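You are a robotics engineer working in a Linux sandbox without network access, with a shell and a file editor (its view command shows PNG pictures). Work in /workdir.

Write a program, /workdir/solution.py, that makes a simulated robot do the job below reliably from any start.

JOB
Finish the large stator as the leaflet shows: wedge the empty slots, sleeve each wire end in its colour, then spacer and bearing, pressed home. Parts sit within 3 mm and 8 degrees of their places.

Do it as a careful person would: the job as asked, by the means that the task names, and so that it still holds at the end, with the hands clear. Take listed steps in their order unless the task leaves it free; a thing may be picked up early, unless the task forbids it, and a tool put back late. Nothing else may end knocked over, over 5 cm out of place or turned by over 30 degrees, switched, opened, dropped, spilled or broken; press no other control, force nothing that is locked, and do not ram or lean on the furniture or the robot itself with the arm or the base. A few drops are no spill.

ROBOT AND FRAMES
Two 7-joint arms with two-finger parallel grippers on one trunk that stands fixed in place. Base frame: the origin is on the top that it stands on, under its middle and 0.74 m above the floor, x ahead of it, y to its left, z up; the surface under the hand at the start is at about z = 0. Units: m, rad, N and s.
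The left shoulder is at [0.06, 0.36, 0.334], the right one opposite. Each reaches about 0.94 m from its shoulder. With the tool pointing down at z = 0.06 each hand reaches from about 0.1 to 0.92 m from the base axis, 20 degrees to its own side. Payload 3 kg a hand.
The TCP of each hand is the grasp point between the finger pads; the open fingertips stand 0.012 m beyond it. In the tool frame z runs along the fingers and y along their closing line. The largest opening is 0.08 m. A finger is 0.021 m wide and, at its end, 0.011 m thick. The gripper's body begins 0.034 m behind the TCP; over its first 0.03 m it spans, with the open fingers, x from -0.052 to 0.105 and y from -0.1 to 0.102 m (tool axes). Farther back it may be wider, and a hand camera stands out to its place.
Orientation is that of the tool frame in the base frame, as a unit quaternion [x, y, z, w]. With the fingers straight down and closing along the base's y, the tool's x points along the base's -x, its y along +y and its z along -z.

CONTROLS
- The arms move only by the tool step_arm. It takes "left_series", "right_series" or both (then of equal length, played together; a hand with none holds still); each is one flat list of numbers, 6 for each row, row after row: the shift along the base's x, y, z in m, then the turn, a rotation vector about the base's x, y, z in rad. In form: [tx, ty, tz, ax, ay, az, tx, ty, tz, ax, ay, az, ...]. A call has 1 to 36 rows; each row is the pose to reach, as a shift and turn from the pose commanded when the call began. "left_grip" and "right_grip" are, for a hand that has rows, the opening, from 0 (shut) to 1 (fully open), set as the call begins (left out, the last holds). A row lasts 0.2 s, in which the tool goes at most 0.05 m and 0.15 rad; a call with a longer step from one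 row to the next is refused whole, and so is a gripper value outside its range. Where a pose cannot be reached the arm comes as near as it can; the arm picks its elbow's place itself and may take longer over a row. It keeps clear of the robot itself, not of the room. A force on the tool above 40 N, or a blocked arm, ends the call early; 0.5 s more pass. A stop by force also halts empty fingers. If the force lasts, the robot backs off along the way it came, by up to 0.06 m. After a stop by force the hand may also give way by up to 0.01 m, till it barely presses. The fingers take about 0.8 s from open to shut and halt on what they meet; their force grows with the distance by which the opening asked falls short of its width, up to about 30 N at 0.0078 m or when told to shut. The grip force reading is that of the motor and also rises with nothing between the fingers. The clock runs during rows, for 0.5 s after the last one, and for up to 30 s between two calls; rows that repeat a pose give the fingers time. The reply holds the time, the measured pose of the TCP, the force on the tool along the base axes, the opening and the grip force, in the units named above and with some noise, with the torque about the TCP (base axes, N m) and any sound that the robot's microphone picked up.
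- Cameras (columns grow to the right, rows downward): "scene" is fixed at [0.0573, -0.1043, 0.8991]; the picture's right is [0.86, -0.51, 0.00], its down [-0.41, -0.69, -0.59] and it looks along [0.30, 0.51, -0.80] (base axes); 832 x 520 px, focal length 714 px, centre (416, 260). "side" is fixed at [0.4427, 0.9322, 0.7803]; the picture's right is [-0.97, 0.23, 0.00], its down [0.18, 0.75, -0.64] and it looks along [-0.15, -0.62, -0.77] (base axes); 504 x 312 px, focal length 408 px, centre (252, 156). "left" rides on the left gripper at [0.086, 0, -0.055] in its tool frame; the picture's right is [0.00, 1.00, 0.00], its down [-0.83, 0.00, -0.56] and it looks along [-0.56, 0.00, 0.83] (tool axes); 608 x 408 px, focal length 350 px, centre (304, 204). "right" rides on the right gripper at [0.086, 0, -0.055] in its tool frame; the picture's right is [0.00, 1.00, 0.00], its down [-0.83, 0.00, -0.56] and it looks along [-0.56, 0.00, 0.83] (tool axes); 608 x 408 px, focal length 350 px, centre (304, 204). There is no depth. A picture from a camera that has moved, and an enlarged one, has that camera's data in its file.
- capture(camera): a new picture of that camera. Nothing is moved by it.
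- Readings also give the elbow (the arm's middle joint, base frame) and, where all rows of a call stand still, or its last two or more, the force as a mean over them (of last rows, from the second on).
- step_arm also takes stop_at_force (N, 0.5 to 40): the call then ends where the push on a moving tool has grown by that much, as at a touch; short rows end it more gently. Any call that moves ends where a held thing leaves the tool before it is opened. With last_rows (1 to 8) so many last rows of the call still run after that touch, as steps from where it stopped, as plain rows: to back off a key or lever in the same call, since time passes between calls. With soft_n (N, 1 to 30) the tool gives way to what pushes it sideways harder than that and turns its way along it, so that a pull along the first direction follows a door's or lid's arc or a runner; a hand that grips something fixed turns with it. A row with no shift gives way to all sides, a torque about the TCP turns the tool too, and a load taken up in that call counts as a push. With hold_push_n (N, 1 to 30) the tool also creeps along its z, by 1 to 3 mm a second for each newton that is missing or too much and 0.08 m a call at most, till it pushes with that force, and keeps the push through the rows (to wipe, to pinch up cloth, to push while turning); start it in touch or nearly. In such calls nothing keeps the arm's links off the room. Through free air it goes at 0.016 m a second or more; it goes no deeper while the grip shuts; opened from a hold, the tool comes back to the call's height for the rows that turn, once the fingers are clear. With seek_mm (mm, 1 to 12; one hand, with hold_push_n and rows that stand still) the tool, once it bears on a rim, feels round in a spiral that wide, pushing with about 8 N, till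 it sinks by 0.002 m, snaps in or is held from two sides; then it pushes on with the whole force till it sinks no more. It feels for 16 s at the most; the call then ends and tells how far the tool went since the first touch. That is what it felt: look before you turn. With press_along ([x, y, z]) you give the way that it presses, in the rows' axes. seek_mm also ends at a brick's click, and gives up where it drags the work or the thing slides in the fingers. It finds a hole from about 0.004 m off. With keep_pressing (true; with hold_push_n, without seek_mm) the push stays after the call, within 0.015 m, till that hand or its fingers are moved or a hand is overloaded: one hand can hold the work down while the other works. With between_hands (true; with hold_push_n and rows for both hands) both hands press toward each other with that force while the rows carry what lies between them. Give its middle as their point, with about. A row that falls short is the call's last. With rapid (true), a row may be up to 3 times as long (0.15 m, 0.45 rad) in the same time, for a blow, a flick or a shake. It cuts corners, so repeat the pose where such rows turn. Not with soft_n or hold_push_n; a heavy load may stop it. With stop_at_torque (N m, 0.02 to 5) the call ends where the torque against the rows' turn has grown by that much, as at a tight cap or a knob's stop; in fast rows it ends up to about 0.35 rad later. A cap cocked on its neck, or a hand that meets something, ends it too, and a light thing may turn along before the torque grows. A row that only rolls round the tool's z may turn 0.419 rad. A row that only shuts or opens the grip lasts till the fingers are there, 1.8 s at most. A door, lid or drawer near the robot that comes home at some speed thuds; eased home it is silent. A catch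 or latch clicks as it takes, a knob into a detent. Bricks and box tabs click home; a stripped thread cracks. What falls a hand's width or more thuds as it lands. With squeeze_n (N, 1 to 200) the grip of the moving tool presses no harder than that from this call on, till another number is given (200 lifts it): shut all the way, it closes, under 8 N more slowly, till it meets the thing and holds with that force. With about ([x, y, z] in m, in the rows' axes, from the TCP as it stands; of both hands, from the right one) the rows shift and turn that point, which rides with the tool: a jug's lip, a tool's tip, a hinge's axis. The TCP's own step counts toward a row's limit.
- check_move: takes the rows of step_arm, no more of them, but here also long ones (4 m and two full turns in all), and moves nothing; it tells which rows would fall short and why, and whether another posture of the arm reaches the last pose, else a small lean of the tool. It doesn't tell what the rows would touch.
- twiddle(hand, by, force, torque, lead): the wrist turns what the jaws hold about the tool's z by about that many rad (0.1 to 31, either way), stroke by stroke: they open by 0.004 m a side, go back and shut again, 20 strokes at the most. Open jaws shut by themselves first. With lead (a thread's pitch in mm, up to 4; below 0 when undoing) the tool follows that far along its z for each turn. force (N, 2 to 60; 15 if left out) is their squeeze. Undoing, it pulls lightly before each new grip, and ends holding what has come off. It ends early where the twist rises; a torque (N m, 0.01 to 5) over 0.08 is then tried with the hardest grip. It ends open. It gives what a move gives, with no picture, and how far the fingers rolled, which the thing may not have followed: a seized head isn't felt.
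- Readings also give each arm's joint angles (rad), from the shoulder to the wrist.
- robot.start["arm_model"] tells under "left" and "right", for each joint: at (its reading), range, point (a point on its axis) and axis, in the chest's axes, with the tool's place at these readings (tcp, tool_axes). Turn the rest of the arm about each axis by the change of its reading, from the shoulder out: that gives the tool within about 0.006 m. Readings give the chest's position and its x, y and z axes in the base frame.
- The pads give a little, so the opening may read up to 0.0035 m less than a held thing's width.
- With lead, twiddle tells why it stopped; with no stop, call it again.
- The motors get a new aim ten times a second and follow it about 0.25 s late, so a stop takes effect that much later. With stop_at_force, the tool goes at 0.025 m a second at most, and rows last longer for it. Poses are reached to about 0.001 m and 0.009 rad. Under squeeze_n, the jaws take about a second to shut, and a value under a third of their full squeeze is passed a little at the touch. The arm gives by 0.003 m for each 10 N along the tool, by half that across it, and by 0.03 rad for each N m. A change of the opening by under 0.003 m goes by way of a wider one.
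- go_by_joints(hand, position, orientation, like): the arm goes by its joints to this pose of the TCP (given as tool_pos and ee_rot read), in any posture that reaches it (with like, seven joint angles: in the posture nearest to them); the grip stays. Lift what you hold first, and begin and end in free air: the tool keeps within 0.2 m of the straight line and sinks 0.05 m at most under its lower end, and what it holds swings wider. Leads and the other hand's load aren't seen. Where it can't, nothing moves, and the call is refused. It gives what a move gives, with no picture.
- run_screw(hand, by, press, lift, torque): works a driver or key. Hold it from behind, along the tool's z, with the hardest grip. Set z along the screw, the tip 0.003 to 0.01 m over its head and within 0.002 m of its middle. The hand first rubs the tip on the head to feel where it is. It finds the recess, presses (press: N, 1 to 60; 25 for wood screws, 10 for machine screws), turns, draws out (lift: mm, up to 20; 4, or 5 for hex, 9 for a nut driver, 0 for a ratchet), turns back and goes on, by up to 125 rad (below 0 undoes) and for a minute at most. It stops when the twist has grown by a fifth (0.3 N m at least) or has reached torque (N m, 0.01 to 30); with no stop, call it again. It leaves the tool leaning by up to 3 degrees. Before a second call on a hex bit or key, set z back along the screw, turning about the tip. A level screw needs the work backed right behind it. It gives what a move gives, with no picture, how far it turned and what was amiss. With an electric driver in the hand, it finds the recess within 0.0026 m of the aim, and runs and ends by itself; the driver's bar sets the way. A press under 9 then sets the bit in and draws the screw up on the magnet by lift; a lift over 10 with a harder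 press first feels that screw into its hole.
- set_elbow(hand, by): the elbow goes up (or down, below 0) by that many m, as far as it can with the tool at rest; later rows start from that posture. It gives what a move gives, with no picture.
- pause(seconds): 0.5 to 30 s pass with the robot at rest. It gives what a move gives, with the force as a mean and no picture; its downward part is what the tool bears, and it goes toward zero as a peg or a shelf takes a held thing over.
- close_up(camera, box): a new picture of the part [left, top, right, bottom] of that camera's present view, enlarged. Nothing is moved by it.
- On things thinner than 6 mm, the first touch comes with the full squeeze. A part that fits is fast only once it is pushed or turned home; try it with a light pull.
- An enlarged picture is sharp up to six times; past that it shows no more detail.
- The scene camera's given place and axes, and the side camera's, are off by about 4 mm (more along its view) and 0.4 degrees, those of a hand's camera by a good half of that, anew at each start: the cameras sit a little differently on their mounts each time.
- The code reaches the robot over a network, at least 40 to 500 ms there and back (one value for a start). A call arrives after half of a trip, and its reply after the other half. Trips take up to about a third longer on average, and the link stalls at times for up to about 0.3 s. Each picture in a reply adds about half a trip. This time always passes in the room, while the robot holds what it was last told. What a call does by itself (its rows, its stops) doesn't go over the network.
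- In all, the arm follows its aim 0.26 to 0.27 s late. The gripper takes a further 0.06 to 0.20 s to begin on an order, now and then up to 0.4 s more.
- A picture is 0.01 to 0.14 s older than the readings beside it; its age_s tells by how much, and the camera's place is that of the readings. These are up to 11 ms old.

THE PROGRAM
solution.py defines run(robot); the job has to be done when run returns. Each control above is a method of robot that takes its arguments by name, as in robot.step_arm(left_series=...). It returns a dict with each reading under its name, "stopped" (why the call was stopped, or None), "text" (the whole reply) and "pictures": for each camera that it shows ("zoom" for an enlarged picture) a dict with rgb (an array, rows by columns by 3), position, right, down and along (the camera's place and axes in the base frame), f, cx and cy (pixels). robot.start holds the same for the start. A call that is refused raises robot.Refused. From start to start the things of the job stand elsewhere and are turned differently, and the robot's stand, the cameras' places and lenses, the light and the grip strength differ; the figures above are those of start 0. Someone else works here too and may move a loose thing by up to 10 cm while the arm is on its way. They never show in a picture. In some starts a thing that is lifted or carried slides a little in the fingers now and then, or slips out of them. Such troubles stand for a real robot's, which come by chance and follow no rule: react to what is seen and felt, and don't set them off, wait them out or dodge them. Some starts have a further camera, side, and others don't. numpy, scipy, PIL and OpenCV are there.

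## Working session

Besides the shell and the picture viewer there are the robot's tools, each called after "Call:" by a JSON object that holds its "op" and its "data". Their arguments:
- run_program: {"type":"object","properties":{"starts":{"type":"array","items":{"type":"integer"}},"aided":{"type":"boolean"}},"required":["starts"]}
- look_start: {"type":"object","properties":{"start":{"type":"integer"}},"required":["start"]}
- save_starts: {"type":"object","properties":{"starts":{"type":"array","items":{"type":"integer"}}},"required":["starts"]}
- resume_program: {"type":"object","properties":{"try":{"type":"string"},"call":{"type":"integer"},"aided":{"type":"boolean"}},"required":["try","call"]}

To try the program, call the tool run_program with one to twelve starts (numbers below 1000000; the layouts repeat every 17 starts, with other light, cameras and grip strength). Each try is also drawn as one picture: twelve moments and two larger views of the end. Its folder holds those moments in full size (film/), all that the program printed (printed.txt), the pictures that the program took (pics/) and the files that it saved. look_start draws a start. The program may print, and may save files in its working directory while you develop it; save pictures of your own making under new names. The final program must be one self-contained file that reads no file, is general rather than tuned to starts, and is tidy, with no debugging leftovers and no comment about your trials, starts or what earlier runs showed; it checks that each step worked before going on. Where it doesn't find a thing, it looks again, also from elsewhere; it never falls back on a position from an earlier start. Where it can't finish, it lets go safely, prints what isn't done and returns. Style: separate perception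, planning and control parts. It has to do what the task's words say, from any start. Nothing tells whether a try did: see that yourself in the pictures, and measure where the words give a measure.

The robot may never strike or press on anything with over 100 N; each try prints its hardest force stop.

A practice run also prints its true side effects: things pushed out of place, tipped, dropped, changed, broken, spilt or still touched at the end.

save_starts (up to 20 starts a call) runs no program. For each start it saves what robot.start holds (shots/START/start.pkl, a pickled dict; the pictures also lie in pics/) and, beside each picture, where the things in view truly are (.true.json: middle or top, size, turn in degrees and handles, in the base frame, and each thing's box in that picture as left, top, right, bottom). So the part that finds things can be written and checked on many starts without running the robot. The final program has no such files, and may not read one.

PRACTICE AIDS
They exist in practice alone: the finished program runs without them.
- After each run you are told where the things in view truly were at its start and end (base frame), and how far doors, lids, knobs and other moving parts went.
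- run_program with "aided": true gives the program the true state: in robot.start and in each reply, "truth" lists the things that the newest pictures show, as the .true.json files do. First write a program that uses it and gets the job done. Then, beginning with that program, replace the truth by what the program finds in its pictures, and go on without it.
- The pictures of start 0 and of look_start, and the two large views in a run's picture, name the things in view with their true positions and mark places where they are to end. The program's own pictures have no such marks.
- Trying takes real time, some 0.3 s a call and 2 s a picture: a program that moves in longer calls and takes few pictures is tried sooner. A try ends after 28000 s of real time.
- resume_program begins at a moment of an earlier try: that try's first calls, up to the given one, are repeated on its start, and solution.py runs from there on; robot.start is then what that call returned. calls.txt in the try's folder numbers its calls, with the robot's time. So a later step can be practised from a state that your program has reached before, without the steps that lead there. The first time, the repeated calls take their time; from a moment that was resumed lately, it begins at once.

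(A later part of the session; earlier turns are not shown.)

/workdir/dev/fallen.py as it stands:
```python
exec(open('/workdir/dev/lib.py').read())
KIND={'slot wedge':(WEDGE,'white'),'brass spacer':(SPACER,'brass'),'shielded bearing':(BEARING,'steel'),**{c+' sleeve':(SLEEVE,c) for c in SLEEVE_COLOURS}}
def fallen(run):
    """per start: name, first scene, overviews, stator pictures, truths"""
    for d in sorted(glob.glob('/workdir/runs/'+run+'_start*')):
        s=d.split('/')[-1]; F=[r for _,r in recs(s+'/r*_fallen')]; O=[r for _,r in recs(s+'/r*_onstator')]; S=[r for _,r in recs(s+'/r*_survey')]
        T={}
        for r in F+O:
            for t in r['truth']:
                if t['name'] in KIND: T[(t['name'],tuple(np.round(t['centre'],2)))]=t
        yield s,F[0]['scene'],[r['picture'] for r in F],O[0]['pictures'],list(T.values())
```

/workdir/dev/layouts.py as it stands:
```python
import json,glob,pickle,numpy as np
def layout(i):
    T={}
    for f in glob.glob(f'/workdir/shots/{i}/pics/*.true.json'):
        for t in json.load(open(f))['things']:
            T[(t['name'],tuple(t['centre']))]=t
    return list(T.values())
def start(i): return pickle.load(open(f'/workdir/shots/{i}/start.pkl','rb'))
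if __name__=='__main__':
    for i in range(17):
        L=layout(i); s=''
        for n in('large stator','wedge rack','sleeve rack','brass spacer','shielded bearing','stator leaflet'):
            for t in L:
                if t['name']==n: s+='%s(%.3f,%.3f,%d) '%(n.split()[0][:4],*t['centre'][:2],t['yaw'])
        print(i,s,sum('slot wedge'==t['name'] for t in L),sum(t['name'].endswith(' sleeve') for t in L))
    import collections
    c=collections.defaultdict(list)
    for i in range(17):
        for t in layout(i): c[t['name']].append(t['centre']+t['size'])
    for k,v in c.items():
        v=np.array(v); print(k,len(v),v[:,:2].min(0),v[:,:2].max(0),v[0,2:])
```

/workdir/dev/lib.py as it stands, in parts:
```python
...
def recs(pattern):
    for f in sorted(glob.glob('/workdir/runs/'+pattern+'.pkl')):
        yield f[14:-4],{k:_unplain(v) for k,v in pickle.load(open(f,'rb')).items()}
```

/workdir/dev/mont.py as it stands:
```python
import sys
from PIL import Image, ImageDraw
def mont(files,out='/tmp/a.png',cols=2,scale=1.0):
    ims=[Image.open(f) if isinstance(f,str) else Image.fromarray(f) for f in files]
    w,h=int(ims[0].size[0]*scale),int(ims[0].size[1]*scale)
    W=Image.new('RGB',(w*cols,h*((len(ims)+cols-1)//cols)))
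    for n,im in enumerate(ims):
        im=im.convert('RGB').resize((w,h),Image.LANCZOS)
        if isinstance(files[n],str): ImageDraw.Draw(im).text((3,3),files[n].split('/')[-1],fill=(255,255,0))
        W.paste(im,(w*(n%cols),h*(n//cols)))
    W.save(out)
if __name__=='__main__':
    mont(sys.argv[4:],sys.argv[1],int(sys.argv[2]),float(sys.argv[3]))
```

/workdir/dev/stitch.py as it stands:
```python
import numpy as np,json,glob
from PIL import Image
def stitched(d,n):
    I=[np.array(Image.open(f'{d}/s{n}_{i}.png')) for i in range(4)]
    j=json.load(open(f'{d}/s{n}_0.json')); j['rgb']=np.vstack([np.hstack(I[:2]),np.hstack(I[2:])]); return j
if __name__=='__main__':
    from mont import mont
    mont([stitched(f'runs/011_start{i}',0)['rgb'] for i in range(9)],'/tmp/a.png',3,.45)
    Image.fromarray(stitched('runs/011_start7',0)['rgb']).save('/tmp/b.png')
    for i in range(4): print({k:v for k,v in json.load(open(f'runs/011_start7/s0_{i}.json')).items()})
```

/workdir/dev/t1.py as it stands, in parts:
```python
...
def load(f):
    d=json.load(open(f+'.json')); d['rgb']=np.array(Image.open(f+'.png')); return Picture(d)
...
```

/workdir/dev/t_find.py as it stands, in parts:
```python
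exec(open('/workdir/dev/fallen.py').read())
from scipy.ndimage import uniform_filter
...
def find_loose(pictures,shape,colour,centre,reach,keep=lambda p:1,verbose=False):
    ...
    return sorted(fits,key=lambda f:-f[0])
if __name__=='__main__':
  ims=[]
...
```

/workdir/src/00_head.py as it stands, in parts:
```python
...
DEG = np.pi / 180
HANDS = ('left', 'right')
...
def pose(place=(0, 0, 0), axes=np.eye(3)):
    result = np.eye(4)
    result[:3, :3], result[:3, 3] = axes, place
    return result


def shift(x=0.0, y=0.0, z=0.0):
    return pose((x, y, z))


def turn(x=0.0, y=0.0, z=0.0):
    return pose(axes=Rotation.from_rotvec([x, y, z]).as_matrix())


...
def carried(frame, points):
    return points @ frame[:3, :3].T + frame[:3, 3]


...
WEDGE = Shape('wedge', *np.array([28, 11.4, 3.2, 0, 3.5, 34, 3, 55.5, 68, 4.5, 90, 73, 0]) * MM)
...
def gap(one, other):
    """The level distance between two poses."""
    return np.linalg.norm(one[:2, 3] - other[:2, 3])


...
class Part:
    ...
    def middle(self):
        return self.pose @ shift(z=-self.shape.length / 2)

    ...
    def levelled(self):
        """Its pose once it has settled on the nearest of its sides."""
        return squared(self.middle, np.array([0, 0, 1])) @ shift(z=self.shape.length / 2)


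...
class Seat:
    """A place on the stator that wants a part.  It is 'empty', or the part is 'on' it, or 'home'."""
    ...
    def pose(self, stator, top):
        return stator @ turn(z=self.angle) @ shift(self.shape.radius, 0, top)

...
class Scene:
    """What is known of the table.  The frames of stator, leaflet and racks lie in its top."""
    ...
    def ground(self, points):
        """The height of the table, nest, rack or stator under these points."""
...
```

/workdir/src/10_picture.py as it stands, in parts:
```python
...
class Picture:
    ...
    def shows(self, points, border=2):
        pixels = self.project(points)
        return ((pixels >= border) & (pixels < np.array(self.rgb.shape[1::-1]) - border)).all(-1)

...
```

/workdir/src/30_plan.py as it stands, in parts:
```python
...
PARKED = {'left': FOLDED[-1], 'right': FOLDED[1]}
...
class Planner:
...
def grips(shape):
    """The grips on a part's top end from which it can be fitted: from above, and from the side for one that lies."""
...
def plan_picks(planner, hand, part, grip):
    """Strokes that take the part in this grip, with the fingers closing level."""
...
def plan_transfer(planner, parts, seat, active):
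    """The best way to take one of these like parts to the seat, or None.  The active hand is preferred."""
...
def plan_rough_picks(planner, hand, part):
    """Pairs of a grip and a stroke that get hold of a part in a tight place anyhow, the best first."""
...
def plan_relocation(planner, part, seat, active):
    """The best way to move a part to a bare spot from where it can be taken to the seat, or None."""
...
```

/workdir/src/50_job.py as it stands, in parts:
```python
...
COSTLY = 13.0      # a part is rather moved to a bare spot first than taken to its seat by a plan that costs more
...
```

View /workdir/runs/042_start69/film.png

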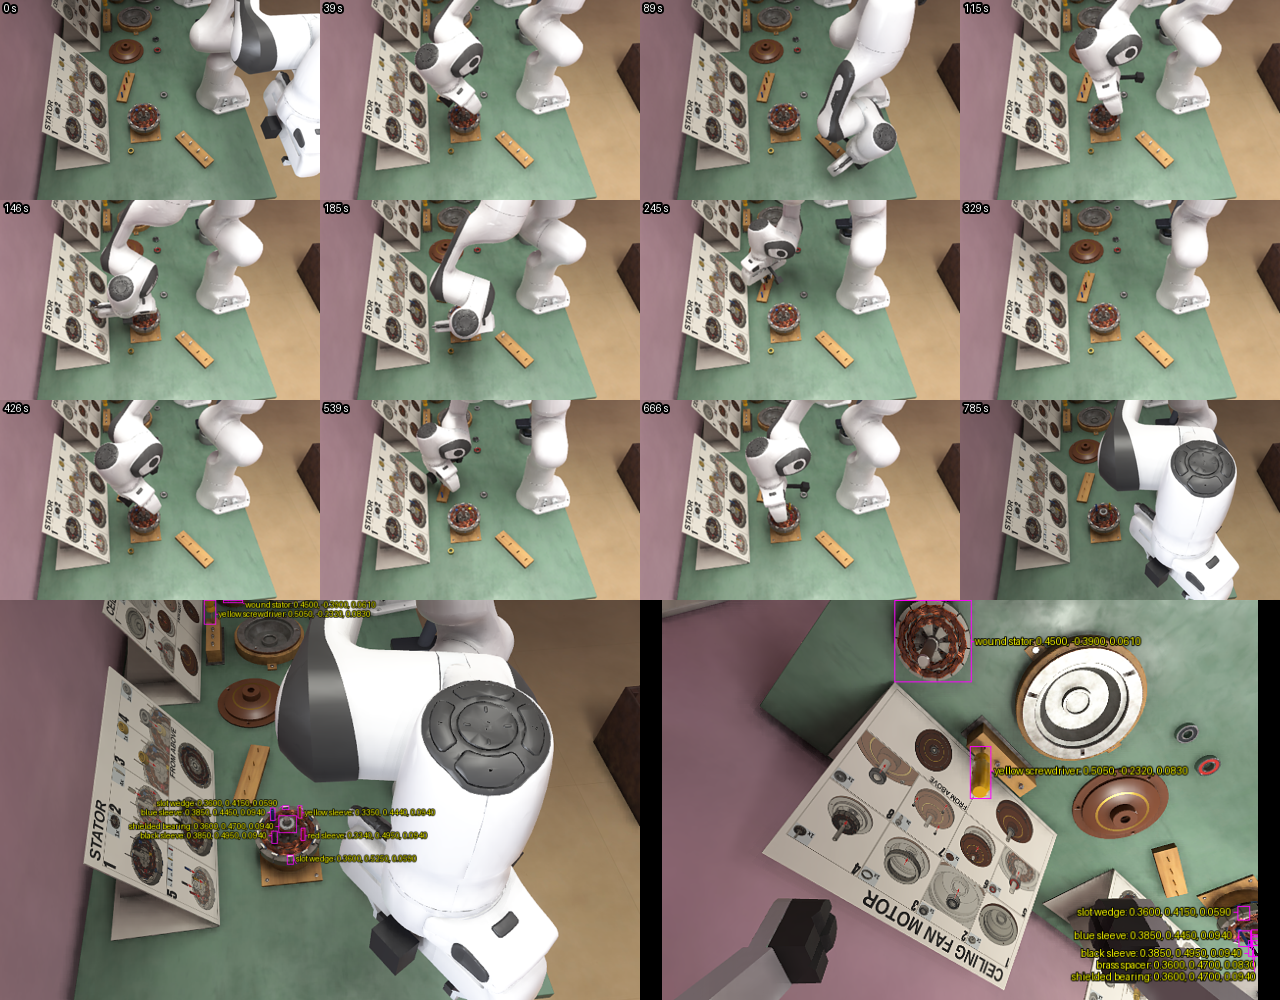

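Call:
{"op": "run_program", "data": {"starts": [75,76,77,78,79,80], "aided": false}}

```text
start 75: the program ran to its end; ended at 857 s after 395 calls; force stops 0; side effects: none; picture: runs/043_start75/film.png
truly, at the start (base frame, m): red sleeve middle [0.141, 0.064, 0.03], turned -55.0 degrees; yellow sleeve middle [0.187, -0.001, 0.03], turned -55.0 degrees; blue sleeve middle [0.118, 0.097, 0.03], turned -55.0 degrees; black sleeve middle [0.164, 0.031, 0.03], turned -55.0 degrees; slot wedge middle [0.272, 0.431, 0.02], turned -82.0 degrees; slot wedge middle [0.277, 0.392, 0.02], turned -82.0 degrees; slot wedge middle [0.283, 0.352, 0.02], turned -82.0 degrees; slot wedge middle [0.288, 0.312, 0.02], turned -82.0 degrees; brass spacer middle [0.126, 0.256, 0.006], turned -32.0 degrees; shielded bearing middle [0.347, 0.344, 0.005], turned 73.0 degrees; stator leaflet middle [0.524, 0.142, 0.133], turned -88.0 degrees; large stator middle [0.31, 0.17, 0.061], turned -90.0 degrees; upper motor cover middle [0.365, -0.255, 0.021], turned -70.0 degrees; sleeve rack middle [0.152, 0.048, 0.014], turned -55.0 degrees; wedge rack middle [0.28, 0.372, 0.008], turned -82.0 degrees
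truly, at the end (base frame, m): red sleeve middle [0.285, 0.195, 0.094], turned -106.0 degrees; yellow sleeve middle [0.285, 0.144, 0.094], turned -74.0 degrees; blue sleeve middle [0.336, 0.144, 0.094], turned -115.0 degrees; black sleeve middle [0.335, 0.195, 0.094], turned -104.0 degrees; slot wedge middle [0.31, 0.115, 0.059], turned -90.0 degrees; slot wedge middle [0.255, 0.17, 0.059], turned 180.0 degrees; slot wedge middle [0.366, 0.17, 0.059], turned 180.0 degrees; slot wedge middle [0.31, 0.226, 0.059], turned 90.0 degrees; brass spacer middle [0.31, 0.17, 0.083], turned 58.0 degrees; shielded bearing middle [0.31, 0.17, 0.094], turned 73.0 degrees; cover screw middle [0.455, -0.435, 0.041], turned -90.0 degrees; folded blue shorts middle [0.28, 0.683, 0.024], turned -89.0 degrees; ceiling fan motor leaflet middle [0.587, -0.48, 0.133], turned -90.0 degrees
brass spacer: the place is out of reach
The stator is finished.

start 76: the program ran to its end; ended at 607 s after 303 calls; force stops 0; side effects: none; picture: runs/043_start76/film.png
truly, at the start (base frame, m): red sleeve middle [0.286, -0.002, 0.03], turned -84.0 degrees; yellow sleeve middle [0.294, -0.081, 0.03], turned -84.0 degrees; blue sleeve middle [0.282, 0.038, 0.03], turned -84.0 degrees; black sleeve middle [0.29, -0.041, 0.03], turned -84.0 degrees; slot wedge middle [0.304, 0.46, 0.02], turned -94.0 degrees; slot wedge middle [0.301, 0.42, 0.02], turned -94.0 degrees; slot wedge middle [0.299, 0.38, 0.02], turned -94.0 degrees; slot wedge middle [0.296, 0.34, 0.02], turned -94.0 degrees; brass spacer middle [0.353, 0.012, 0.006], turned 69.0 degrees; shielded bearing middle [0.469, 0.077, 0.005], turned -8.0 degrees; stator leaflet middle [0.636, 0.133, 0.133],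 turned -90.0 degrees; large stator middle [0.36, 0.17, 0.061], turned -90.0 degrees; wedge rack middle [0.3, 0.4, 0.008], turned -94.0 degrees; folded blue shorts middle [0.33, 0.683, 0.024], turned -89.0 degrees; folded grey shorts middle [0.324, 0.674, 0.008], turned -91.0 degrees; sleeve rack middle [0.288, -0.021, 0.014], turned -84.0 degrees
truly, at the end (base frame, m): red sleeve middle [0.334, 0.195, 0.094], turned -55.0 degrees; yellow sleeve middle [0.335, 0.145, 0.094], turned -55.0 degrees; blue sleeve middle [0.385, 0.145, 0.094], turned -66.0 degrees; black sleeve middle [0.385, 0.196, 0.094], turned -55.0 degrees; slot wedge middle [0.415, 0.17, 0.059], turned -2.0 degrees; slot wedge middle [0.305, 0.17, 0.059], turned -180.0 degrees; slot wedge middle [0.36, 0.225, 0.059], turned -90.0 degrees; slot wedge middle [0.36, 0.114, 0.059], turned -92.0 degrees; brass spacer middle [0.36, 0.17, 0.083], turned 120.0 degrees; shielded bearing middle [0.36, 0.17, 0.094], turned -9.0 degrees; yellow screwdriver middle [0.505, -0.532, 0.083], turned -90.0 degrees; cover screw middle [0.505, -0.435, 0.041], turned -90.0 degrees; folded blue shorts middle [0.33, 0.683, 0.024], turned -89.0 degrees
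The stator is finished.

start 77: the program ran to its end; ended at 660 s after 301 calls; force stops 0; side effects: none; picture: runs/043_start77/film.png
truly, at the start (base frame, m): red sleeve middle [0.286, 0.213, 0.03], turned -80.0 degrees; yellow sleeve middle [0.301, 0.134, 0.03], turned -80.0 degrees; blue sleeve middle [0.279, 0.252, 0.03], turned -80.0 degrees; black sleeve middle [0.294, 0.174, 0.03], turned -80.0 degrees; slot wedge middle [0.237, 0.639, 0.02], turned -84.0 degrees; slot wedge middle [0.241, 0.599, 0.02], turned -84.0 degrees; slot wedge middle [0.245, 0.559, 0.02], turned -84.0 degrees; slot wedge middle [0.25, 0.519, 0.02], turned -84.0 degrees; brass spacer middle [0.411, 0.531, 0.006], turned -34.0 degrees; shielded bearing middle [0.469, 0.431, 0.005], turned 39.0 degrees; large stator middle [0.36, 0.37, 0.061], turned -90.0 degrees; stator leaflet middle [0.629, 0.311, 0.133], turned -90.0 degrees; upper motor cover middle [0.415, -0.055, 0.021], turned -70.0 degrees; wedge rack middle [0.243, 0.579, 0.008], turned -84.0 degrees; sleeve rack middle [0.29, 0.193, 0.014], turned -80.0 degrees
truly, at the end (base frame, m): red sleeve middle [0.335, 0.395, 0.094], turned -55.0 degrees; yellow sleeve middle [0.334, 0.344, 0.094], turned -34.0 degrees; blue sleeve middle [0.386, 0.344, 0.094], turned -56.0 degrees; black sleeve middle [0.385, 0.395, 0.094], turned -37.0 degrees; slot wedge middle [0.304, 0.37, 0.059], turned 180.0 degrees; slot wedge middle [0.415, 0.37, 0.059], turned -180.0 degrees; slot wedge middle [0.36, 0.315, 0.059], turned -90.0 degrees; slot wedge middle [0.36, 0.425, 0.059], turned -87.0 degrees; brass spacer middle [0.36, 0.37, 0.083], turned -59.0 degrees; shielded bearing middle [0.36, 0.37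, 0.094], turned 39.0 degrees; yellow screwdriver middle [0.505, -0.332, 0.083], turned -90.0 degrees; folded blue shorts middle [0.33, 0.883, 0.024], turned -89.0 degrees; folded grey shorts middle [0.324, 0.874, 0.008], turned -91.0 degrees; cover screw middle [0.505, -0.295, 0.041], turned -90.0 degrees
The stator is finished.

start 78: the program ran to its end; ended at 597 s after 316 calls; force stops 0; side effects: none; picture: runs/043_start78/film.png
truly, at the start (base frame, m): red sleeve middle [0.308, 0.016, 0.03], turned -85.0 degrees; yellow sleeve middle [0.314, -0.063, 0.03], turned -85.0 degrees; blue sleeve middle [0.304, 0.056, 0.03], turned -85.0 degrees; black sleeve middle [0.311, -0.023, 0.03], turned -85.0 degrees; slot wedge middle [0.392, 0.429, 0.02], turned -114.0 degrees; slot wedge middle [0.376, 0.393, 0.02], turned -114.0 degrees; slot wedge middle [0.359, 0.356, 0.02], turned -114.0 degrees; slot wedge middle [0.343, 0.32, 0.02], turned -114.0 degrees; brass spacer middle [0.19, 0.264, 0.006], turned -52.0 degrees; shielded bearing middle [0.172, 0.185, 0.005], turned -36.0 degrees; stator leaflet middle [0.632, 0.167, 0.133], turned -86.0 degrees; wedge rack middle [0.368, 0.375, 0.008], turned -114.0 degrees; folded blue shorts middle [0.33, 0.683, 0.024], turned -89.0 degrees; large stator middle [0.36, 0.17, 0.061], turned -90.0 degrees; folded grey shorts middle [0.324, 0.674, 0.008], turned -91.0 degrees; sleeve rack middle [0.309, -0.004, 0.014], turned -85.0 degrees
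truly, at the end (base frame, m): red sleeve middle [0.335, 0.196, 0.094], turned -65.0 degrees; yellow sleeve middle [0.334, 0.145, 0.094], turned -65.0 degrees; blue sleeve middle [0.386, 0.145, 0.094], turned -75.0 degrees; black sleeve middle [0.386, 0.196, 0.094], turned -85.0 degrees; slot wedge middle [0.416, 0.169, 0.059], turned 179.0 degrees; slot wedge middle [0.304, 0.17, 0.059], turned -179.0 degrees; slot wedge middle [0.361, 0.225, 0.059], turned -89.0 degrees; slot wedge middle [0.36, 0.115, 0.059], turned 89.0 degrees; brass spacer middle [0.36, 0.17, 0.083], turned -92.0 degrees; shielded bearing middle [0.36, 0.17, 0.094], turned -65.0 degrees; yellow screwdriver middle [0.505, -0.532, 0.083], turned -90.0 degrees; cover screw middle [0.505, -0.435, 0.041], turned -90.0 degrees; folded blue shorts middle [0.33, 0.683, 0.024], turned -89.0 degrees
The stator is finished.

start 79: the program ran to its end; ended at 755 s after 365 calls; force stops 0; side effects: none; picture: runs/043_start79/film.png
truly, at the start (base frame, m): red sleeve middle [0.186, -0.079, 0.03], turned -60.0 degrees; yellow sleeve middle [0.227, -0.148, 0.03], turned -60.0 degrees; blue sleeve middle [0.166, -0.044, 0.03], turned -60.0 degrees; black sleeve middle [0.206, -0.113, 0.03], turned -60.0 degrees; slot wedge middle [0.283, 0.373, 0.02], turned -78.0 degrees; slot wedge middle [0.292, 0.334, 0.02], turned -78.0 degrees; slot wedge middle [0.3, 0.295, 0.02], turned -78.0 degrees; slot wedge middle [0.309, 0.256, 0.02], turned -78.0 degrees; brass spacer middle [0.371, 0.291, 0.006], turned 90.0 degrees; shielded bearing middle [0.294, -0.034, 0.005], turned 100.0 degrees; stator leaflet middle [0.578, 0.045, 0.133], turned -86.0 degrees; large stator middle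 [0.31, 0.12, 0.061], turned -90.0 degrees; sleeve rack middle [0.196, -0.096, 0.014], turned -60.0 degrees; folded blue shorts middle [0.28, 0.633, 0.024], turned -89.0 degrees; folded grey shorts middle [0.274, 0.625, 0.008], turned -91.0 degrees; upper motor cover middle [0.365, -0.305, 0.021], turned -70.0 degrees
truly, at the end (base frame, m): red sleeve middle [0.285, 0.145, 0.094], turned -45.0 degrees; yellow sleeve middle [0.284, 0.094, 0.094], turned -45.0 degrees; blue sleeve middle [0.336, 0.094, 0.094], turned -46.0 degrees; black sleeve middle [0.336, 0.145, 0.094], turned -53.0 degrees; slot wedge middle [0.31, 0.064, 0.059], turned 91.0 degrees; slot wedge middle [0.31, 0.175, 0.059], turned 90.0 degrees; slot wedge middle [0.365, 0.12, 0.059], turned 2.0 degrees; slot wedge middle [0.254, 0.12, 0.059], turned 180.0 degrees; brass spacer middle [0.31, 0.12, 0.083], turned 71.0 degrees; shielded bearing middle [0.31, 0.12, 0.094], turned 38.0 degrees; yellow screwdriver middle [0.455, -0.582, 0.083], turned -90.0 degrees
steel bearing: the part slipped out of the fingers
The stator is finished.

start 80: the program ran to its end; ended at 701 s after 343 calls; force stops 0; side effects: none; picture: runs/043_start80/film.png
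truly, at the start (base frame, m): red sleeve middle [0.299, 0.273, 0.03], turned -75.0 degrees; yellow sleeve middle [0.32, 0.195, 0.03], turned -75.0 degrees; blue sleeve middle [0.289, 0.311, 0.03], turned -75.0 degrees; black sleeve middle [0.31, 0.234, 0.03], turned -75.0 degrees; slot wedge middle [0.175, 0.663, 0.02], turned -66.0 degrees; slot wedge middle [0.192, 0.627, 0.02], turned -66.0 degrees; slot wedge middle [0.208, 0.59, 0.02], turned -66.0 degrees; slot wedge middle [0.225, 0.554, 0.02], turned -66.0 degrees; brass spacer middle [0.455, 0.516, 0.006], turned -2.0 degrees; shielded bearing middle [0.223, 0.456, 0.005], turned 8.0 degrees; upper motor cover middle [0.415, 0.045, 0.021], turned -70.0 degrees; ceiling fan motor leaflet middle [0.637, -0.18, 0.133], turned -90.0 degrees; wedge rack middle [0.2, 0.609, 0.008], turned -66.0 degrees; yellow screwdriver middle [0.505, -0.232, 0.083], turned -90.0 degrees; sleeve rack middle [0.304, 0.253, 0.014], turned -75.0 degrees; large red bearing middle [0.265, 0.06, 0.006], turned -90.0 degrees
truly, at the end (base frame, m): red sleeve middle [0.335, 0.496, 0.094], turned 14.0 degrees; yellow sleeve middle [0.335, 0.445, 0.094], turned -26.0 degrees; blue sleeve middle [0.385, 0.444, 0.094], turned -45.0 degrees; black sleeve middle [0.386, 0.495, 0.094], turned -26.0 degrees; slot wedge middle [0.305, 0.47, 0.059], turned -179.0 degrees; slot wedge middle [0.416, 0.47, 0.059], turned -180.0 degrees; slot wedge middle [0.36, 0.414, 0.059], turned -89.0 degrees; slot wedge middle [0.36, 0.526, 0.059], turned -90.0 degrees; brass spacer middle [0.36, 0.47, 0.083], turned -118.0 degrees; shielded bearing middle [0.36, 0.47, 0.094], turned 148.0 degrees; yellow screwdriver middle [0.505, -0.232, 0.083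], turned -90.0 degrees; wound stator middle [0.45, -0.39, 0.061], turned -90.0 degrees; folded blue shorts middle [0.33, 0.983, 0.024], turned -89.0 degrees
The stator is finished.
```

```bash
cd /workdir; cmp solution.py old/final_041.py && echo same; cp -r src old/src_043
for s in 042_start69 042_start70 042_start72 043_start79; do echo == $s; awk '{print $1,$2,$4}' runs/$s/calls.txt | python3 -c "
import sys
L=[l.split() for l in sys.stdin]
# overviews = 4 close_ups in a row
ov=[i for i in range(len(L)-3) if all(L[i+k][2]=='close_up' for k in range(4))]
print([(L[i][0],L[i][1]) for i in ov])
i=ov[1]
print(' '.join('%s:%s:%s'%(a,b,c[:4]) for a,b,c in L[i-14:i+1]))
"; done; grep -n -E "HEARD|press|tilt|T shielded" runs/033_start1/log.txt | tail -12 | cut -c1-170
```

```text
same
== 042_start69
[('9', '14.9'), ('136', '256.6'), ('154', '300.1'), ('160', '330.5'), ('178', '373.1'), ('184', '402.9'), ('202', '445.2'), ('208', '455.8')]
122:233.5:step 123:235.8:go_b 124:235.8:chec 125:240.3:step 126:240.4:clos 127:242.7:step 128:245.3:step 129:245.3:clos 130:246.7:step 131:248.2:step 132:250.0:step 133:252.1:go_b 134:254.9:go_b 135:256.5:step 136:256.6:clos
== 042_start70
[('9', '15.5'), ('271', '552.0')]
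257:522.5:step 258:526.3:step 259:528.6:go_b 260:528.9:chec 261:534.7:step 262:535.0:clos 263:537.7:step 264:540.6:step 265:540.8:clos 266:542.6:step 267:544.4:step 268:546.8:step 269:549.6:go_b 270:551.7:step 271:552.0:clos
== 042_start72
[('7', '11.3'), ('36', '102.9'), ('126', '296.9'), ('163', '391.7')]
22:44.1:clos 23:76.3:step 24:79.6:go_b 25:79.9:chec 26:85.0:step 27:85.2:clos 28:87.8:step 29:90.7:step 30:91.0:clos 31:92.9:step 32:94.7:step 33:97.2:step 34:100.7:go_b 35:102.7:step 36:102.9:clos
== 043_start79
[('8', '13.1'), ('291', '587.4'), ('309', '629.2')]
277:558.4:go_b 278:558.6:chec 279:564.5:step 280:564.8:clos 281:567.3:step 282:570.0:step 283:570.2:clos 284:572.0:step 285:573.7:step 286:576.5:step 287:579.0:go_b 288:582.0:go_b 289:585.5:go_b 290:587.2:step 291:587.4:clos
100: brass spacer left 1.05 tilt 18 18 w 22  t 480.6
109:    TRUE-est [ 0.1  0.  -0.2] tilt 0 est tilt 0.6
114:    TRUE-est [ 0.4 -0.5 -0.3] tilt 1 est tilt 0.7
119:    TRUE-est [ 0.2  0.  -0.9] tilt 0 est tilt 0.1
124:    TRUE-est [ 0.9  0.2 -1.1] tilt 1 est tilt 0.6
128:press brass spacer 0.08 True False tilt 0
129: steel bearing left 3.21 tilt 40 40 w 32  t 572.5
136:  HEARD heard: thud t 598.6
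137:    T shielded bearing [0.331, 0.378, 0.005] -138.0 180
147: steel bearing left 5.24 tilt 40 40 w 32  t 636.3
156:    TRUE-est [-0.9  0.2  1.6] tilt 180 est tilt 0.6
160:press steel bearing 0.33 True False tilt 12
```

```bash
cd /workdir && cat > dev/t_fplan.py <<'E'
exec(open('/workdir/dev/fallen.py').read())
import copy
def true_part(t,rng):
    shape,colour=KIND[t['name']]; c=np.array(t['centre']); tilt=t['tilt']*DEG
    yaw=rng.uniform(0,2*np.pi)
    mid=shift(*c)@turn(z=yaw)@turn(y=tilt)
    if shape is WEDGE and abs(t['size'][2]-.0114)<.002 and abs(t['tilt']-90)<5: mid=mid@turn(z=np.pi/2)
    p=Part(shape,colour,mid@shift(z=shape.length/2)); p.leaning=min(abs(t['tilt']-a) for a in(0,90,180))>8
    return p
if __name__=='__main__':
  k=int(sys.argv[1])
  for n,(s,scene,over,pics,T) in enumerate(fallen('040')):
    if n%2!=k: continue
    st=int(s.split('start')[1]); rng=np.random.default_rng(n)
    first=[r for _,r in recs(s+'/r*_survey')][0]['scene']
    for t in T:
        sc=copy.copy(scene); part=true_part(t,rng); c=part.middle[:3,3]
        if np.hypot(*(c-sc.stator[:3,3])[:2])<.06 and (abs(c[2]-.094)<.002 or abs(c[2]-.059)<.002): continue
        order=[x.colour for x in sc.seats]
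        seat=[x for x in sc.seats if x.colour==part.colour][-1]
        later=set(order[order.index(part.colour)+1:])-{part.colour}
        sc.parts=[p for p in first.parts if p.colour in later and gap(p.middle,part.middle)>.012]+[part]
        pl=Planner(start(st%17),sc); pl.postures.update(left=np.array([0,-.7,0,2.5,0,1.2,0]),right=PARKED['right']); t0=time.time()
        tr=plan_transfer(pl,[part],seat,'left'); rl=None
        if tr is None or tr.cost>COSTLY: rl=plan_relocation(pl,part,seat,'left')
        u=carried(np.linalg.inv(sc.leaflet),c)[0]
        print(s[4:],t['name'][:12].ljust(12),'rel',((c-sc.stator[:3,3])*1e3).round(),'r%.0f'%(1e3*np.hypot(*(c-sc.stator[:3,3])[:2])),'leaf%.0f'%(-u*1e3),'tilt',t['tilt'],'->','T%.0f'%tr.cost if tr else '-','R%.0f'%rl.cost if rl else '','NONE' if not(tr or rl) else '',flush=True)
E
(OMP_NUM_THREADS=1 timeout 560 python3 dev/t_fplan.py 0 > /tmp/fp0.txt 2>&1 &) ; OMP_NUM_THREADS=1 timeout 560 python3 dev/t_fplan.py 1 > /tmp/fp1.txt 2>&1; sleep 5; cat /tmp/fp0.txt /tmp/fp1.txt | wc -l; cat /tmp/fp0.txt /tmp/fp1.txt | grep -E "NONE|Error|line"; grep -h bearing /tmp/fp?.txt | cut -c1-90
```

```text
58
start0 yellow sleev rel [-32. -61.   9.] r69 leaf216 tilt 90 -> -  NONE
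start0 black sleeve rel [180.  -4.   3.] r180 leaf3 tilt 90 -> -  NONE
start0 slot wedge   rel [179.  39.  14.] r183 leaf3 tilt 134 -> -  NONE
start10 slot wedge   rel [-6. 34. 76.] r35 leaf177 tilt 90 -> -  NONE
start14 black sleeve rel [  47. -100.    3.] r110 leaf51 tilt 90 -> -  NONE
start14 slot wedge   rel [-15.  56.  79.] r58 leaf100 tilt 0 -> -  NONE
start14 slot wedge   rel [-72. -15.   2.] r73 leaf163 tilt 90 -> -  NONE
start1 brass spacer rel [-30. 347.  11.] r348 leaf157 tilt 90 -> -  NONE
start13 yellow sleev rel [  13. -108.    3.] r109 leaf124 tilt 90 -> -  NONE
start13 brass spacer rel [-8. 15. 81.] r17 leaf152 tilt 131 -> -  NONE
start16 red sleeve   rel [-270. -410.    3.] r491 leaf356 tilt 90 -> -  NONE
start16 black sleeve rel [ 63. -50.   3.] r80 leaf23 tilt 90 -> -  NONE
start3 blue sleeve  rel [-15.  -9.  78.] r17 leaf184 tilt 89 -> -  NONE
```

```bash
cd /workdir && cat /tmp/fp0.txt /tmp/fp1.txt | cut -c1-90; python3 - <<'E'
exec(open('/workdir/dev/fallen.py').read())
for s,scene,over,pics,T in fallen('040'):
    print(s[4:],[(t['name'].split()[1],t['tilt']) for t in T if 'bearing' in t['name'] or 'spacer' in t['name']])
E
```

```text
start0 red sleeve   rel [  45. -159.   30.] r165 leaf142 tilt 0 -> T2  
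start0 yellow sleev rel [-32. -61.   9.] r69 leaf216 tilt 90 -> -  NONE
start0 blue sleeve  rel [ 31. -88.   3.] r93 leaf154 tilt 90 -> - R11 
start0 black sleeve rel [180.  -4.   3.] r180 leaf3 tilt 90 -> -  NONE
start0 slot wedge   rel [130. 273.   2.] r303 leaf46 tilt 90 -> - R7 
start0 slot wedge   rel [ 47. 179.  22.] r185 leaf131 tilt 90 -> T4  
start0 slot wedge   rel [179.  39.  14.] r183 leaf3 tilt 134 -> -  NONE
start0 slot wedge   rel [-11.  81.   6.] r82 leaf192 tilt 106 -> - R10 
start0 brass spacer rel [-45. 151.   6.] r158 leaf224 tilt 180 -> T2  
start0 shielded bea rel [  -4. -123.    5.] r123 leaf190 tilt 0 -> - R8 
start10 red sleeve   rel [ -38. -119.   30.] r125 leaf217 tilt 0 -> T3  
start10 yellow sleev rel [ -19. -169.   11.] r170 leaf201 tilt 123 -> - R7 
start10 blue sleeve  rel [ -55. -113.   30.] r126 leaf234 tilt 0 -> T0  
start10 black sleeve rel [ 15. -59.  81.] r61 leaf161 tilt 0 -> T0  
start10 slot wedge   rel [ 97. 130.   6.] r162 leaf69 tilt 90 -> T8  
start10 slot wedge   rel [149.  37.   2.] r153 leaf22 tilt 90 -> - R11 
start10 slot wedge   rel [ 5. 92. 14.] r92 leaf163 tilt 0 -> T2  
start10 slot wedge   rel [-6. 34. 76.] r35 leaf177 tilt 90 -> -  NONE
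start10 brass spacer rel [-139.   98.    6.] r170 leaf307 tilt 0 -> T4  
start10 shielded bea rel [ -2.   1. 113.] r2 leaf175 tilt 30 -> - R1 
start14 red sleeve   rel [ -26. -105.   16.] r108 leaf124 tilt 0 -> T4  
start14 yellow sleev rel [-16. -51.  81.] r53 leaf110 tilt 0 -> T2  
start14 blue sleeve  rel [ -59. -127.   30.] r140 leaf158 tilt 0 -> T2  
start14 black sleeve rel [  47. -100.    3.] r110 leaf51 tilt 90 -> -  NONE
start14 slot wedge   rel [-15.  56.  79.] r58 leaf100 tilt 0 -> -  NONE
start14 slot wedge   rel [-72. -15.   2.] r73 leaf163 tilt 90 -> -  NONE
start14 slot wedge   rel [  9. 106.  30.] r107 leaf72 tilt 0 -> T3  
start1 red sleeve   rel [ 82. -76.   3.] r112 leaf57 tilt 90 -> - R10 
start1 yellow sleev rel [-15. -37.  90.] r40 leaf153 tilt 0 -> T6  
start1 black sleeve rel [  60. -117.    3.] r132 leaf80 tilt 90 -> - R12 
start1 slot wedge   rel [  3. 279.   2.] r279 leaf126 tilt 90 -> T5  
start1 slot wedge   rel [-93. 178.   2.] r201 leaf225 tilt 90 -> T7  
start1 slot wedge   rel [-14. -15.  73.] r21 leaf151 tilt 62 -> - R13 
start1 brass spacer rel [-30. 347.  11.] r348 leaf157 tilt 90 -> -  NONE
start1 shielded bea rel [  16. -193.    5.] r194 leaf126 tilt 180 -> T1  
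start13 red sleeve   rel [  17. -159.   30.] r160 leaf118 tilt 0 -> T1  
start13 yellow sleev rel [  13. -108.    3.] r109 leaf124 tilt 90 -> -  NONE
start13 blue sleeve  rel [ 32. -62.   9.] r70 leaf108 tilt 90 -> T7  
start13 black sleeve rel [   6. -151.   30.] r151 leaf129 tilt 0 -> T3  
start13 slot wedge   rel [ 74. 119.   2.] r140 leaf75 tilt 90 -> - R9 
start13 slot wedge   rel [ 15. 125.   2.] r126 leaf134 tilt 90 -> - R10 
start13 slot wedge   rel [-25. 101.   6.] r104 leaf173 tilt 90 -> T11  
start13 brass spacer rel [-8. 15. 81.] r17 leaf152 tilt 131 -> -  NONE
start13 shielded bea rel [30. -7. 81.] r31 leaf112 tilt 172 -> T3  
start16 red sleeve   rel [-270. -410.    3.] r491 leaf356 tilt 90 -> -  NONE
start16 yellow sleev rel [   0. -124.   16.] r124 leaf86 tilt 0 -> T2  
start16 blue sleeve  rel [-117.  -66.    3.] r134 leaf203 tilt 90 -> - R10 
start16 black sleeve rel [ 63. -50.   3.] r80 leaf23 tilt 90 -> -  NONE
start16 slot wedge   rel [-50. 118.   2.] r128 leaf136 tilt 90 -> - R13 
start16 slot wedge   rel [-79. 107.   2.] r133 leaf165 tilt 90 -> - R16 
start16 slot wedge   rel [-108.   64.   18.] r126 leaf194 tilt 90 -> - R16 
start16 slot wedge   rel [-79.  12.   2.] r80 leaf165 tilt 90 -> - R22 
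start16 brass spacer rel [ 15. 136.   6.] r137 leaf71 tilt 0 -> T6  
start16 shielded bea rel [-89. -20.   5.] r91 leaf175 tilt 180 -> T3  
start3 red sleeve   rel [ 12. -20.  77.] r23 leaf157 tilt 125 -> - R6 
start3 yellow sleev rel [-71. -99.  16.] r122 leaf242 tilt 0 -> T1  
start3 blue sleeve  rel [-15.  -9.  78.] r17 leaf184 tilt 89 -> -  NONE
start3 black sleeve rel [ -5. -16.  73.] r17 leaf174 tilt 71 -> - R11 
start0 [('spacer', 180), ('bearing', 0)]
start1 [('spacer', 90), ('bearing', 180)]
start10 [('spacer', 0), ('bearing', 30)]
start13 [('spacer', 131), ('bearing', 172)]
start14 [('spacer', 0), ('bearing', 0)]
start16 [('spacer', 0), ('bearing', 180)]
start2 [('spacer', 0), ('bearing', 0)]
start3 [('spacer', 180), ('bearing', 0)]
start4 [('spacer', 180), ('bearing', 79)]
start6 [('spacer', 0), ('bearing', 180)]
start7 [('spacer', 0), ('bearing', 0)]
start8 [('spacer', 0), ('bearing', 0)]
```

```bash
cd /workdir; cmp solution.py old/final_041.py && echo "solution.py = validated build"; diff -rq src old/src_043 && echo "src unchanged"; pgrep -af t_fplan; python3 - <<'E'
exec(open('/workdir/dev/fallen.py').read())
for s,scene,over,pics,T in fallen('040'):
    for t in T[:6]: print({k:v for k,v in t.items() if k!='box'})
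    break
E
```

```text
solution.py = validated build
src unchanged
{'name': 'red sleeve', 'centre': [0.405, 0.211, 0.03], 'size': [0.007, 0.007, 0.032], 'yaw': -78.0, 'tilt': 0, 'foot_top_z': [0.014, 0.046]}
{'name': 'yellow sleeve', 'centre': [0.328, 0.309, 0.009], 'size': [0.007, 0.007, 0.032], 'yaw': 145.0, 'tilt': 90, 'foot_top_z': [0.005, 0.014]}
{'name': 'blue sleeve', 'centre': [0.391, 0.282, 0.003], 'size': [0.007, 0.007, 0.032], 'yaw': 120.0, 'tilt': 90, 'foot_top_z': [-0.001, 0.008]}
{'name': 'black sleeve', 'centre': [0.54, 0.366, 0.003], 'size': [0.007, 0.007, 0.032], 'yaw': 8.0, 'tilt': 90, 'foot_top_z': [-0.001, 0.008]}
{'name': 'slot wedge', 'centre': [0.49, 0.643, 0.002], 'size': [0.003, 0.011, 0.028], 'yaw': 131.0, 'tilt': 90, 'foot_top_z': [0.0, 0.003]}
{'name': 'slot wedge', 'centre': [0.407, 0.549, 0.022], 'size': [0.003, 0.011, 0.028], 'yaw': 121.0, 'tilt': 90, 'foot_top_z': [0.016, 0.027]}
```

```bash
cd /workdir && cat > dev/t_cache.py <<'E'
exec(open('/workdir/dev/t_find.py').read().split("if __name__")[0])
k=int(sys.argv[1]); out=[]
for n,(s,scene,over,pics,T) in enumerate(fallen('040')):
    if n%2!=k: continue
    first=[r for _,r in recs(s+'/r*_survey')][0]['scene']
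    for t in T:
        c=np.array(t['centre']); shape,colour=KIND[t['name']]; r=np.hypot(*(c-scene.stator[:3,3])[:2])
        if r<.06 and (abs(c[2]-.094)<.002 or abs(c[2]-.059)<.002): continue
        if t['tilt'] in(0,180) and shape is not WEDGE: part=Part(shape,colour,shift(*c)@shift(z=shape.length/2)); note='up'
        else:
            P=[p for p in (pics if r<.07 else [])+over if p.shows(c[None],20)[0] and (scene.ground(L:=np.linspace(c,p.camera[:3,3],60)[1:])<L[:,2]+.012).all()][:3]
            fits=find_loose(P,shape,colour,c,np.array([.003,.003,.003])) if P else []
            fits=[f for f in fits if np.linalg.norm(f[1].middle[:3,3]-c)<.004 and abs(abs(np.arccos(f[1].pose[2,2])/DEG-90)-abs(t['tilt']-90))<10]
            if not fits: print(s,t['name'],'unseen',len(P),round(r,3),t['tilt'],flush=True); continue
            part=fits[0][1]; part.pose=shift(*(c-part.middle[:3,3]))@part.pose; note='%.2f'%fits[0][0]
            part.leaning=part.pose[:3,2]@part.levelled[:3,2]<np.cos(8*DEG)
            if not part.leaning: part.pose=part.levelled
        out.append((int(s.split('start')[1]),scene.stator,scene.leaflet,scene.racks,[(x.shape.name,x.colour,x.angle) for x in scene.seats],scene.spots,[(p.shape.name,p.colour,p.pose) for p in first.parts],(shape.name,colour,part.pose,part.leaning),t))
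pickle.dump(out,open('/workdir/dev/cache%d.pkl'%k,'wb')); print(len(out))
E
(OMP_NUM_THREADS=1 timeout 560 python3 dev/t_cache.py 0 > /tmp/c0.txt 2>&1 &) ; OMP_NUM_THREADS=1 timeout 560 python3 dev/t_cache.py 1 > /tmp/c1.txt 2>&1; while pgrep -f t_cache.py >/dev/null; do sleep 3; done; cat /tmp/c0.txt /tmp/c1.txt
```

```text
040_start7 slot wedge unseen 0 1.138 90
57
040_start16 red sleeve unseen 0 0.491 90
040_start8 black sleeve unseen 2 0.187 90
54
```

```bash
cd /workdir && cat > dev/cases.py <<'E'
exec(open('/workdir/dev/lib.py').read())
def cases():
    S=lambda n:globals()[n.upper()]
    for k in(0,1):
        for st,stator,leaflet,racks,seats,spots,first,(sh,colour,frame,leaning),t in pickle.load(open('/workdir/dev/cache%d.pkl'%k,'rb')):
            sc=Scene(stator,leaflet,list(racks),[],[Seat(S(a),b,c) for a,b,c in seats],list(spots)); part=Part(S(sh),colour,frame,leaning)
            order=[x.colour for x in sc.seats]; seat=[x for x in sc.seats if x.colour==colour][-1]
            later=set(order[order.index(colour)+1:])-{colour}
            for x in sc.seats:
                if x.colour not in later and x is not seat: x.state='home'
            sc.parts=[p for p in (Part(S(a),b,c) for a,b,c in first) if p.colour in later and gap(p.middle,part.middle)>.012]+[part]
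            pl=Planner(start(st%17),sc); pl.postures.update(left=np.array([0,-.7,0,2.5,0,1.2,0]),right=PARKED['right'])
            c=part.middle[:3,3]; rel=c-stator[:3,3]; ax=part.pose[:3,2]
            d='s%d %s rel%s r%.0f leaf%.0f tilt%d dir%.0f'%(st,colour,(rel*1e3).round().astype(int).tolist(),1e3*np.hypot(*rel[:2]),-1e3*carried(np.linalg.inv(leaflet),c)[0],t['tilt'],np.arctan2(ax[1],ax[0])/DEG%180)
            yield d,pl,sc,part,seat
E
cat > dev/t_fplan.py <<'E'
exec(open('/workdir/dev/cases.py').read())
k=int(sys.argv[1])
for n,(d,pl,sc,part,seat) in enumerate(cases()):
    if n%2!=k: continue
    t0=time.time()
    rough=[h for h in HANDS if plan_rough_picks(pl,h,part)]
    direct=[h for h in HANDS if not rough and any(plan_picks(pl,h,part,g) for g in grips(part.shape))]
    print(n,d,rough,direct,'NONE' if not(rough or direct) else '','%.0fs'%(time.time()-t0),flush=True)
E
(OMP_NUM_THREADS=1 timeout 570 python3 dev/t_fplan.py 0 > /tmp/fp0.txt 2>&1 &) ; OMP_NUM_THREADS=1 timeout 570 python3 dev/t_fplan.py 1 > /tmp/fp1.txt 2>&1; while pgrep -f t_fplan.py >/dev/null; do sleep 3; done; cat /tmp/fp0.txt /tmp/fp1.txt | wc -l; cat /tmp/fp0.txt /tmp/fp1.txt | grep -E "NONE|Error|line"
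```

```text
52
6 s0 white rel[179, 39, 14] r183 leaf3 tilt134 dir173 [] [] NONE 18s
32 s2 black rel[50, -107, 3] r118 leaf114 tilt90 dir31 [] [] NONE 30s
52 s7 white rel[84, -47, 2] r96 leaf32 tilt90 dir26 [] [] NONE 32s
3 s0 black rel[180, -4, 3] r180 leaf3 tilt90 dir91 [] [] NONE 38s
23 s14 black rel[47, -100, 3] r110 leaf51 tilt90 dir152 [] [] NONE 36s
25 s14 white rel[-72, -15, 2] r73 leaf163 tilt90 dir13 [] [] NONE 32s
27 s14 white rel[31, 91, 2] r96 leaf52 tilt90 dir56 [] [] NONE 31s
35 s2 white rel[0, 20, 79] r20 leaf154 tilt0 dir12 [] [] NONE 33s
45 s4 white rel[-3, 14, 71] r14 leaf177 tilt90 dir42 [] [] NONE 31s
49 s7 red rel[-46, 130, 3] r138 leaf153 tilt90 dir99 [] [] NONE 31s
```

```bash
cd /workdir && sed -i 's/if n%2!=k: continue/if n%2!=k or n<int(sys.argv[2]): continue/' dev/t_fplan.py && tail -n1 /tmp/fp0.txt /tmp/fp1.txt && cp /tmp/fp0.txt dev/fp0a.txt && cp /tmp/fp1.txt dev/fp1a.txt && (OMP_NUM_THREADS=1 nohup python3 dev/t_fplan.py 0 53 > dev/fp0b.txt 2>&1 &) ; OMP_NUM_THREADS=1 python3 dev/t_fplan.py 1 50 > dev/fp1b.txt 2>&1; while pgrep -f t_fplan.py >/dev/null; do sleep 3; done; cat dev/fp?b.txt | grep -E "NONE|Error|line"; cat dev/fp??.txt | wc -l
```

```text
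==> /tmp/fp0.txt <==
52 s7 white rel[84, -47, 2] r96 leaf32 tilt90 dir26 [] [] NONE 32s

==> /tmp/fp1.txt <==
49 s7 red rel[-46, 130, 3] r138 leaf153 tilt90 dir99 [] [] NONE 31s
Still running in the background as job /tmp/bash_jobs.1000/4d0a8296019a (pid 6764).
```

```bash
cd /workdir && cat dev/fp??.txt | grep -E "NONE|Error|line" | sort -n; cat dev/fp??.txt | wc -l; cat dev/fp??.txt | grep -v NONE | awk '{r=substr($7,2)+0; if (r<63) print}' | sort -n | cut -c1-100
```

```text
3 s0 black rel[180, -4, 3] r180 leaf3 tilt90 dir91 [] [] NONE 38s
6 s0 white rel[179, 39, 14] r183 leaf3 tilt134 dir173 [] [] NONE 18s
23 s14 black rel[47, -100, 3] r110 leaf51 tilt90 dir152 [] [] NONE 36s
25 s14 white rel[-72, -15, 2] r73 leaf163 tilt90 dir13 [] [] NONE 32s
27 s14 white rel[31, 91, 2] r96 leaf52 tilt90 dir56 [] [] NONE 31s
32 s2 black rel[50, -107, 3] r118 leaf114 tilt90 dir31 [] [] NONE 30s
35 s2 white rel[0, 20, 79] r20 leaf154 tilt0 dir12 [] [] NONE 33s
45 s4 white rel[-3, 14, 71] r14 leaf177 tilt90 dir42 [] [] NONE 31s
49 s7 red rel[-46, 130, 3] r138 leaf153 tilt90 dir99 [] [] NONE 31s
52 s7 white rel[84, -47, 2] r96 leaf32 tilt90 dir26 [] [] NONE 32s
53 s7 white rel[100, 84, 2] r131 leaf10 tilt90 dir82 [] [] NONE 42s
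54 s7 white rel[54, 90, 2] r105 leaf55 tilt90 dir127 [] [] NONE 40s
59 s1 black rel[60, -117, 3] r132 leaf80 tilt90 dir74 [] [] NONE 40s
66 s13 yellow rel[13, -108, 3] r109 leaf124 tilt90 dir45 [] [] NONE 37s
67 s13 blue rel[32, -62, 9] r70 leaf108 tilt90 dir88 [] [] NONE 32s
76 s16 black rel[63, -50, 3] r80 leaf23 tilt90 dir96 [] [] NONE 42s
106 s8 white rel[-27, 59, 8] r65 leaf204 tilt90 dir10 [] [] NONE 17s
111
13 s10 black rel[15, -59, 81] r61 leaf161 tilt0 dir0 ['left', 'right'] []  19s
17 s10 white rel[-6, 34, 76] r35 leaf177 tilt90 dir167 ['left', 'right'] []  17s
19 s10 steel rel[-2, 1, 113] r2 leaf175 tilt30 dir141 ['left', 'right'] []  17s
21 s14 yellow rel[-16, -51, 81] r53 leaf110 tilt0 dir0 ['left', 'right'] []  22s
24 s14 white rel[-15, 56, 79] r58 leaf100 tilt0 dir1 ['left', 'right'] []  20s
38 s2 steel rel[0, -30, 79] r30 leaf158 tilt0 dir0 ['left', 'right'] []  18s
39 s4 red rel[-22, 10, 79] r24 leaf196 tilt84 dir159 ['left', 'right'] []  15s
42 s4 black rel[17, 8, 81] r19 leaf157 tilt0 dir0 ['left', 'right'] []  22s
48 s4 steel rel[5, -13, 82] r14 leaf169 tilt79 dir119 ['left', 'right'] []  16s
58 s1 yellow rel[-15, -37, 90] r40 leaf153 tilt0 dir0 ['left', 'right'] []  24s
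62 s1 white rel[-14, -15, 73] r21 leaf151 tilt62 dir88 ['left', 'right'] []  23s
72 s13 brass rel[-8, 15, 81] r17 leaf152 tilt131 dir141 ['left', 'right'] []  10s
73 s13 steel rel[30, -7, 81] r31 leaf112 tilt172 dir70 ['left', 'right'] []  23s
83 s3 red rel[12, -20, 77] r23 leaf157 tilt125 dir123 ['left', 'right'] []  18s
85 s3 blue rel[-15, -9, 78] r17 leaf184 tilt89 dir169 ['left', 'right'] []  33s
86 s3 black rel[-5, -16, 73] r17 leaf174 tilt71 dir140 ['left', 'right'] []  20s
92 s6 red rel[11, -41, 77] r42 leaf149 tilt90 dir149 ['left', 'right'] []  26s
109 s8 brass rel[4, -39, 80] r39 leaf173 tilt0 dir0 ['left', 'right'] []  12s
```

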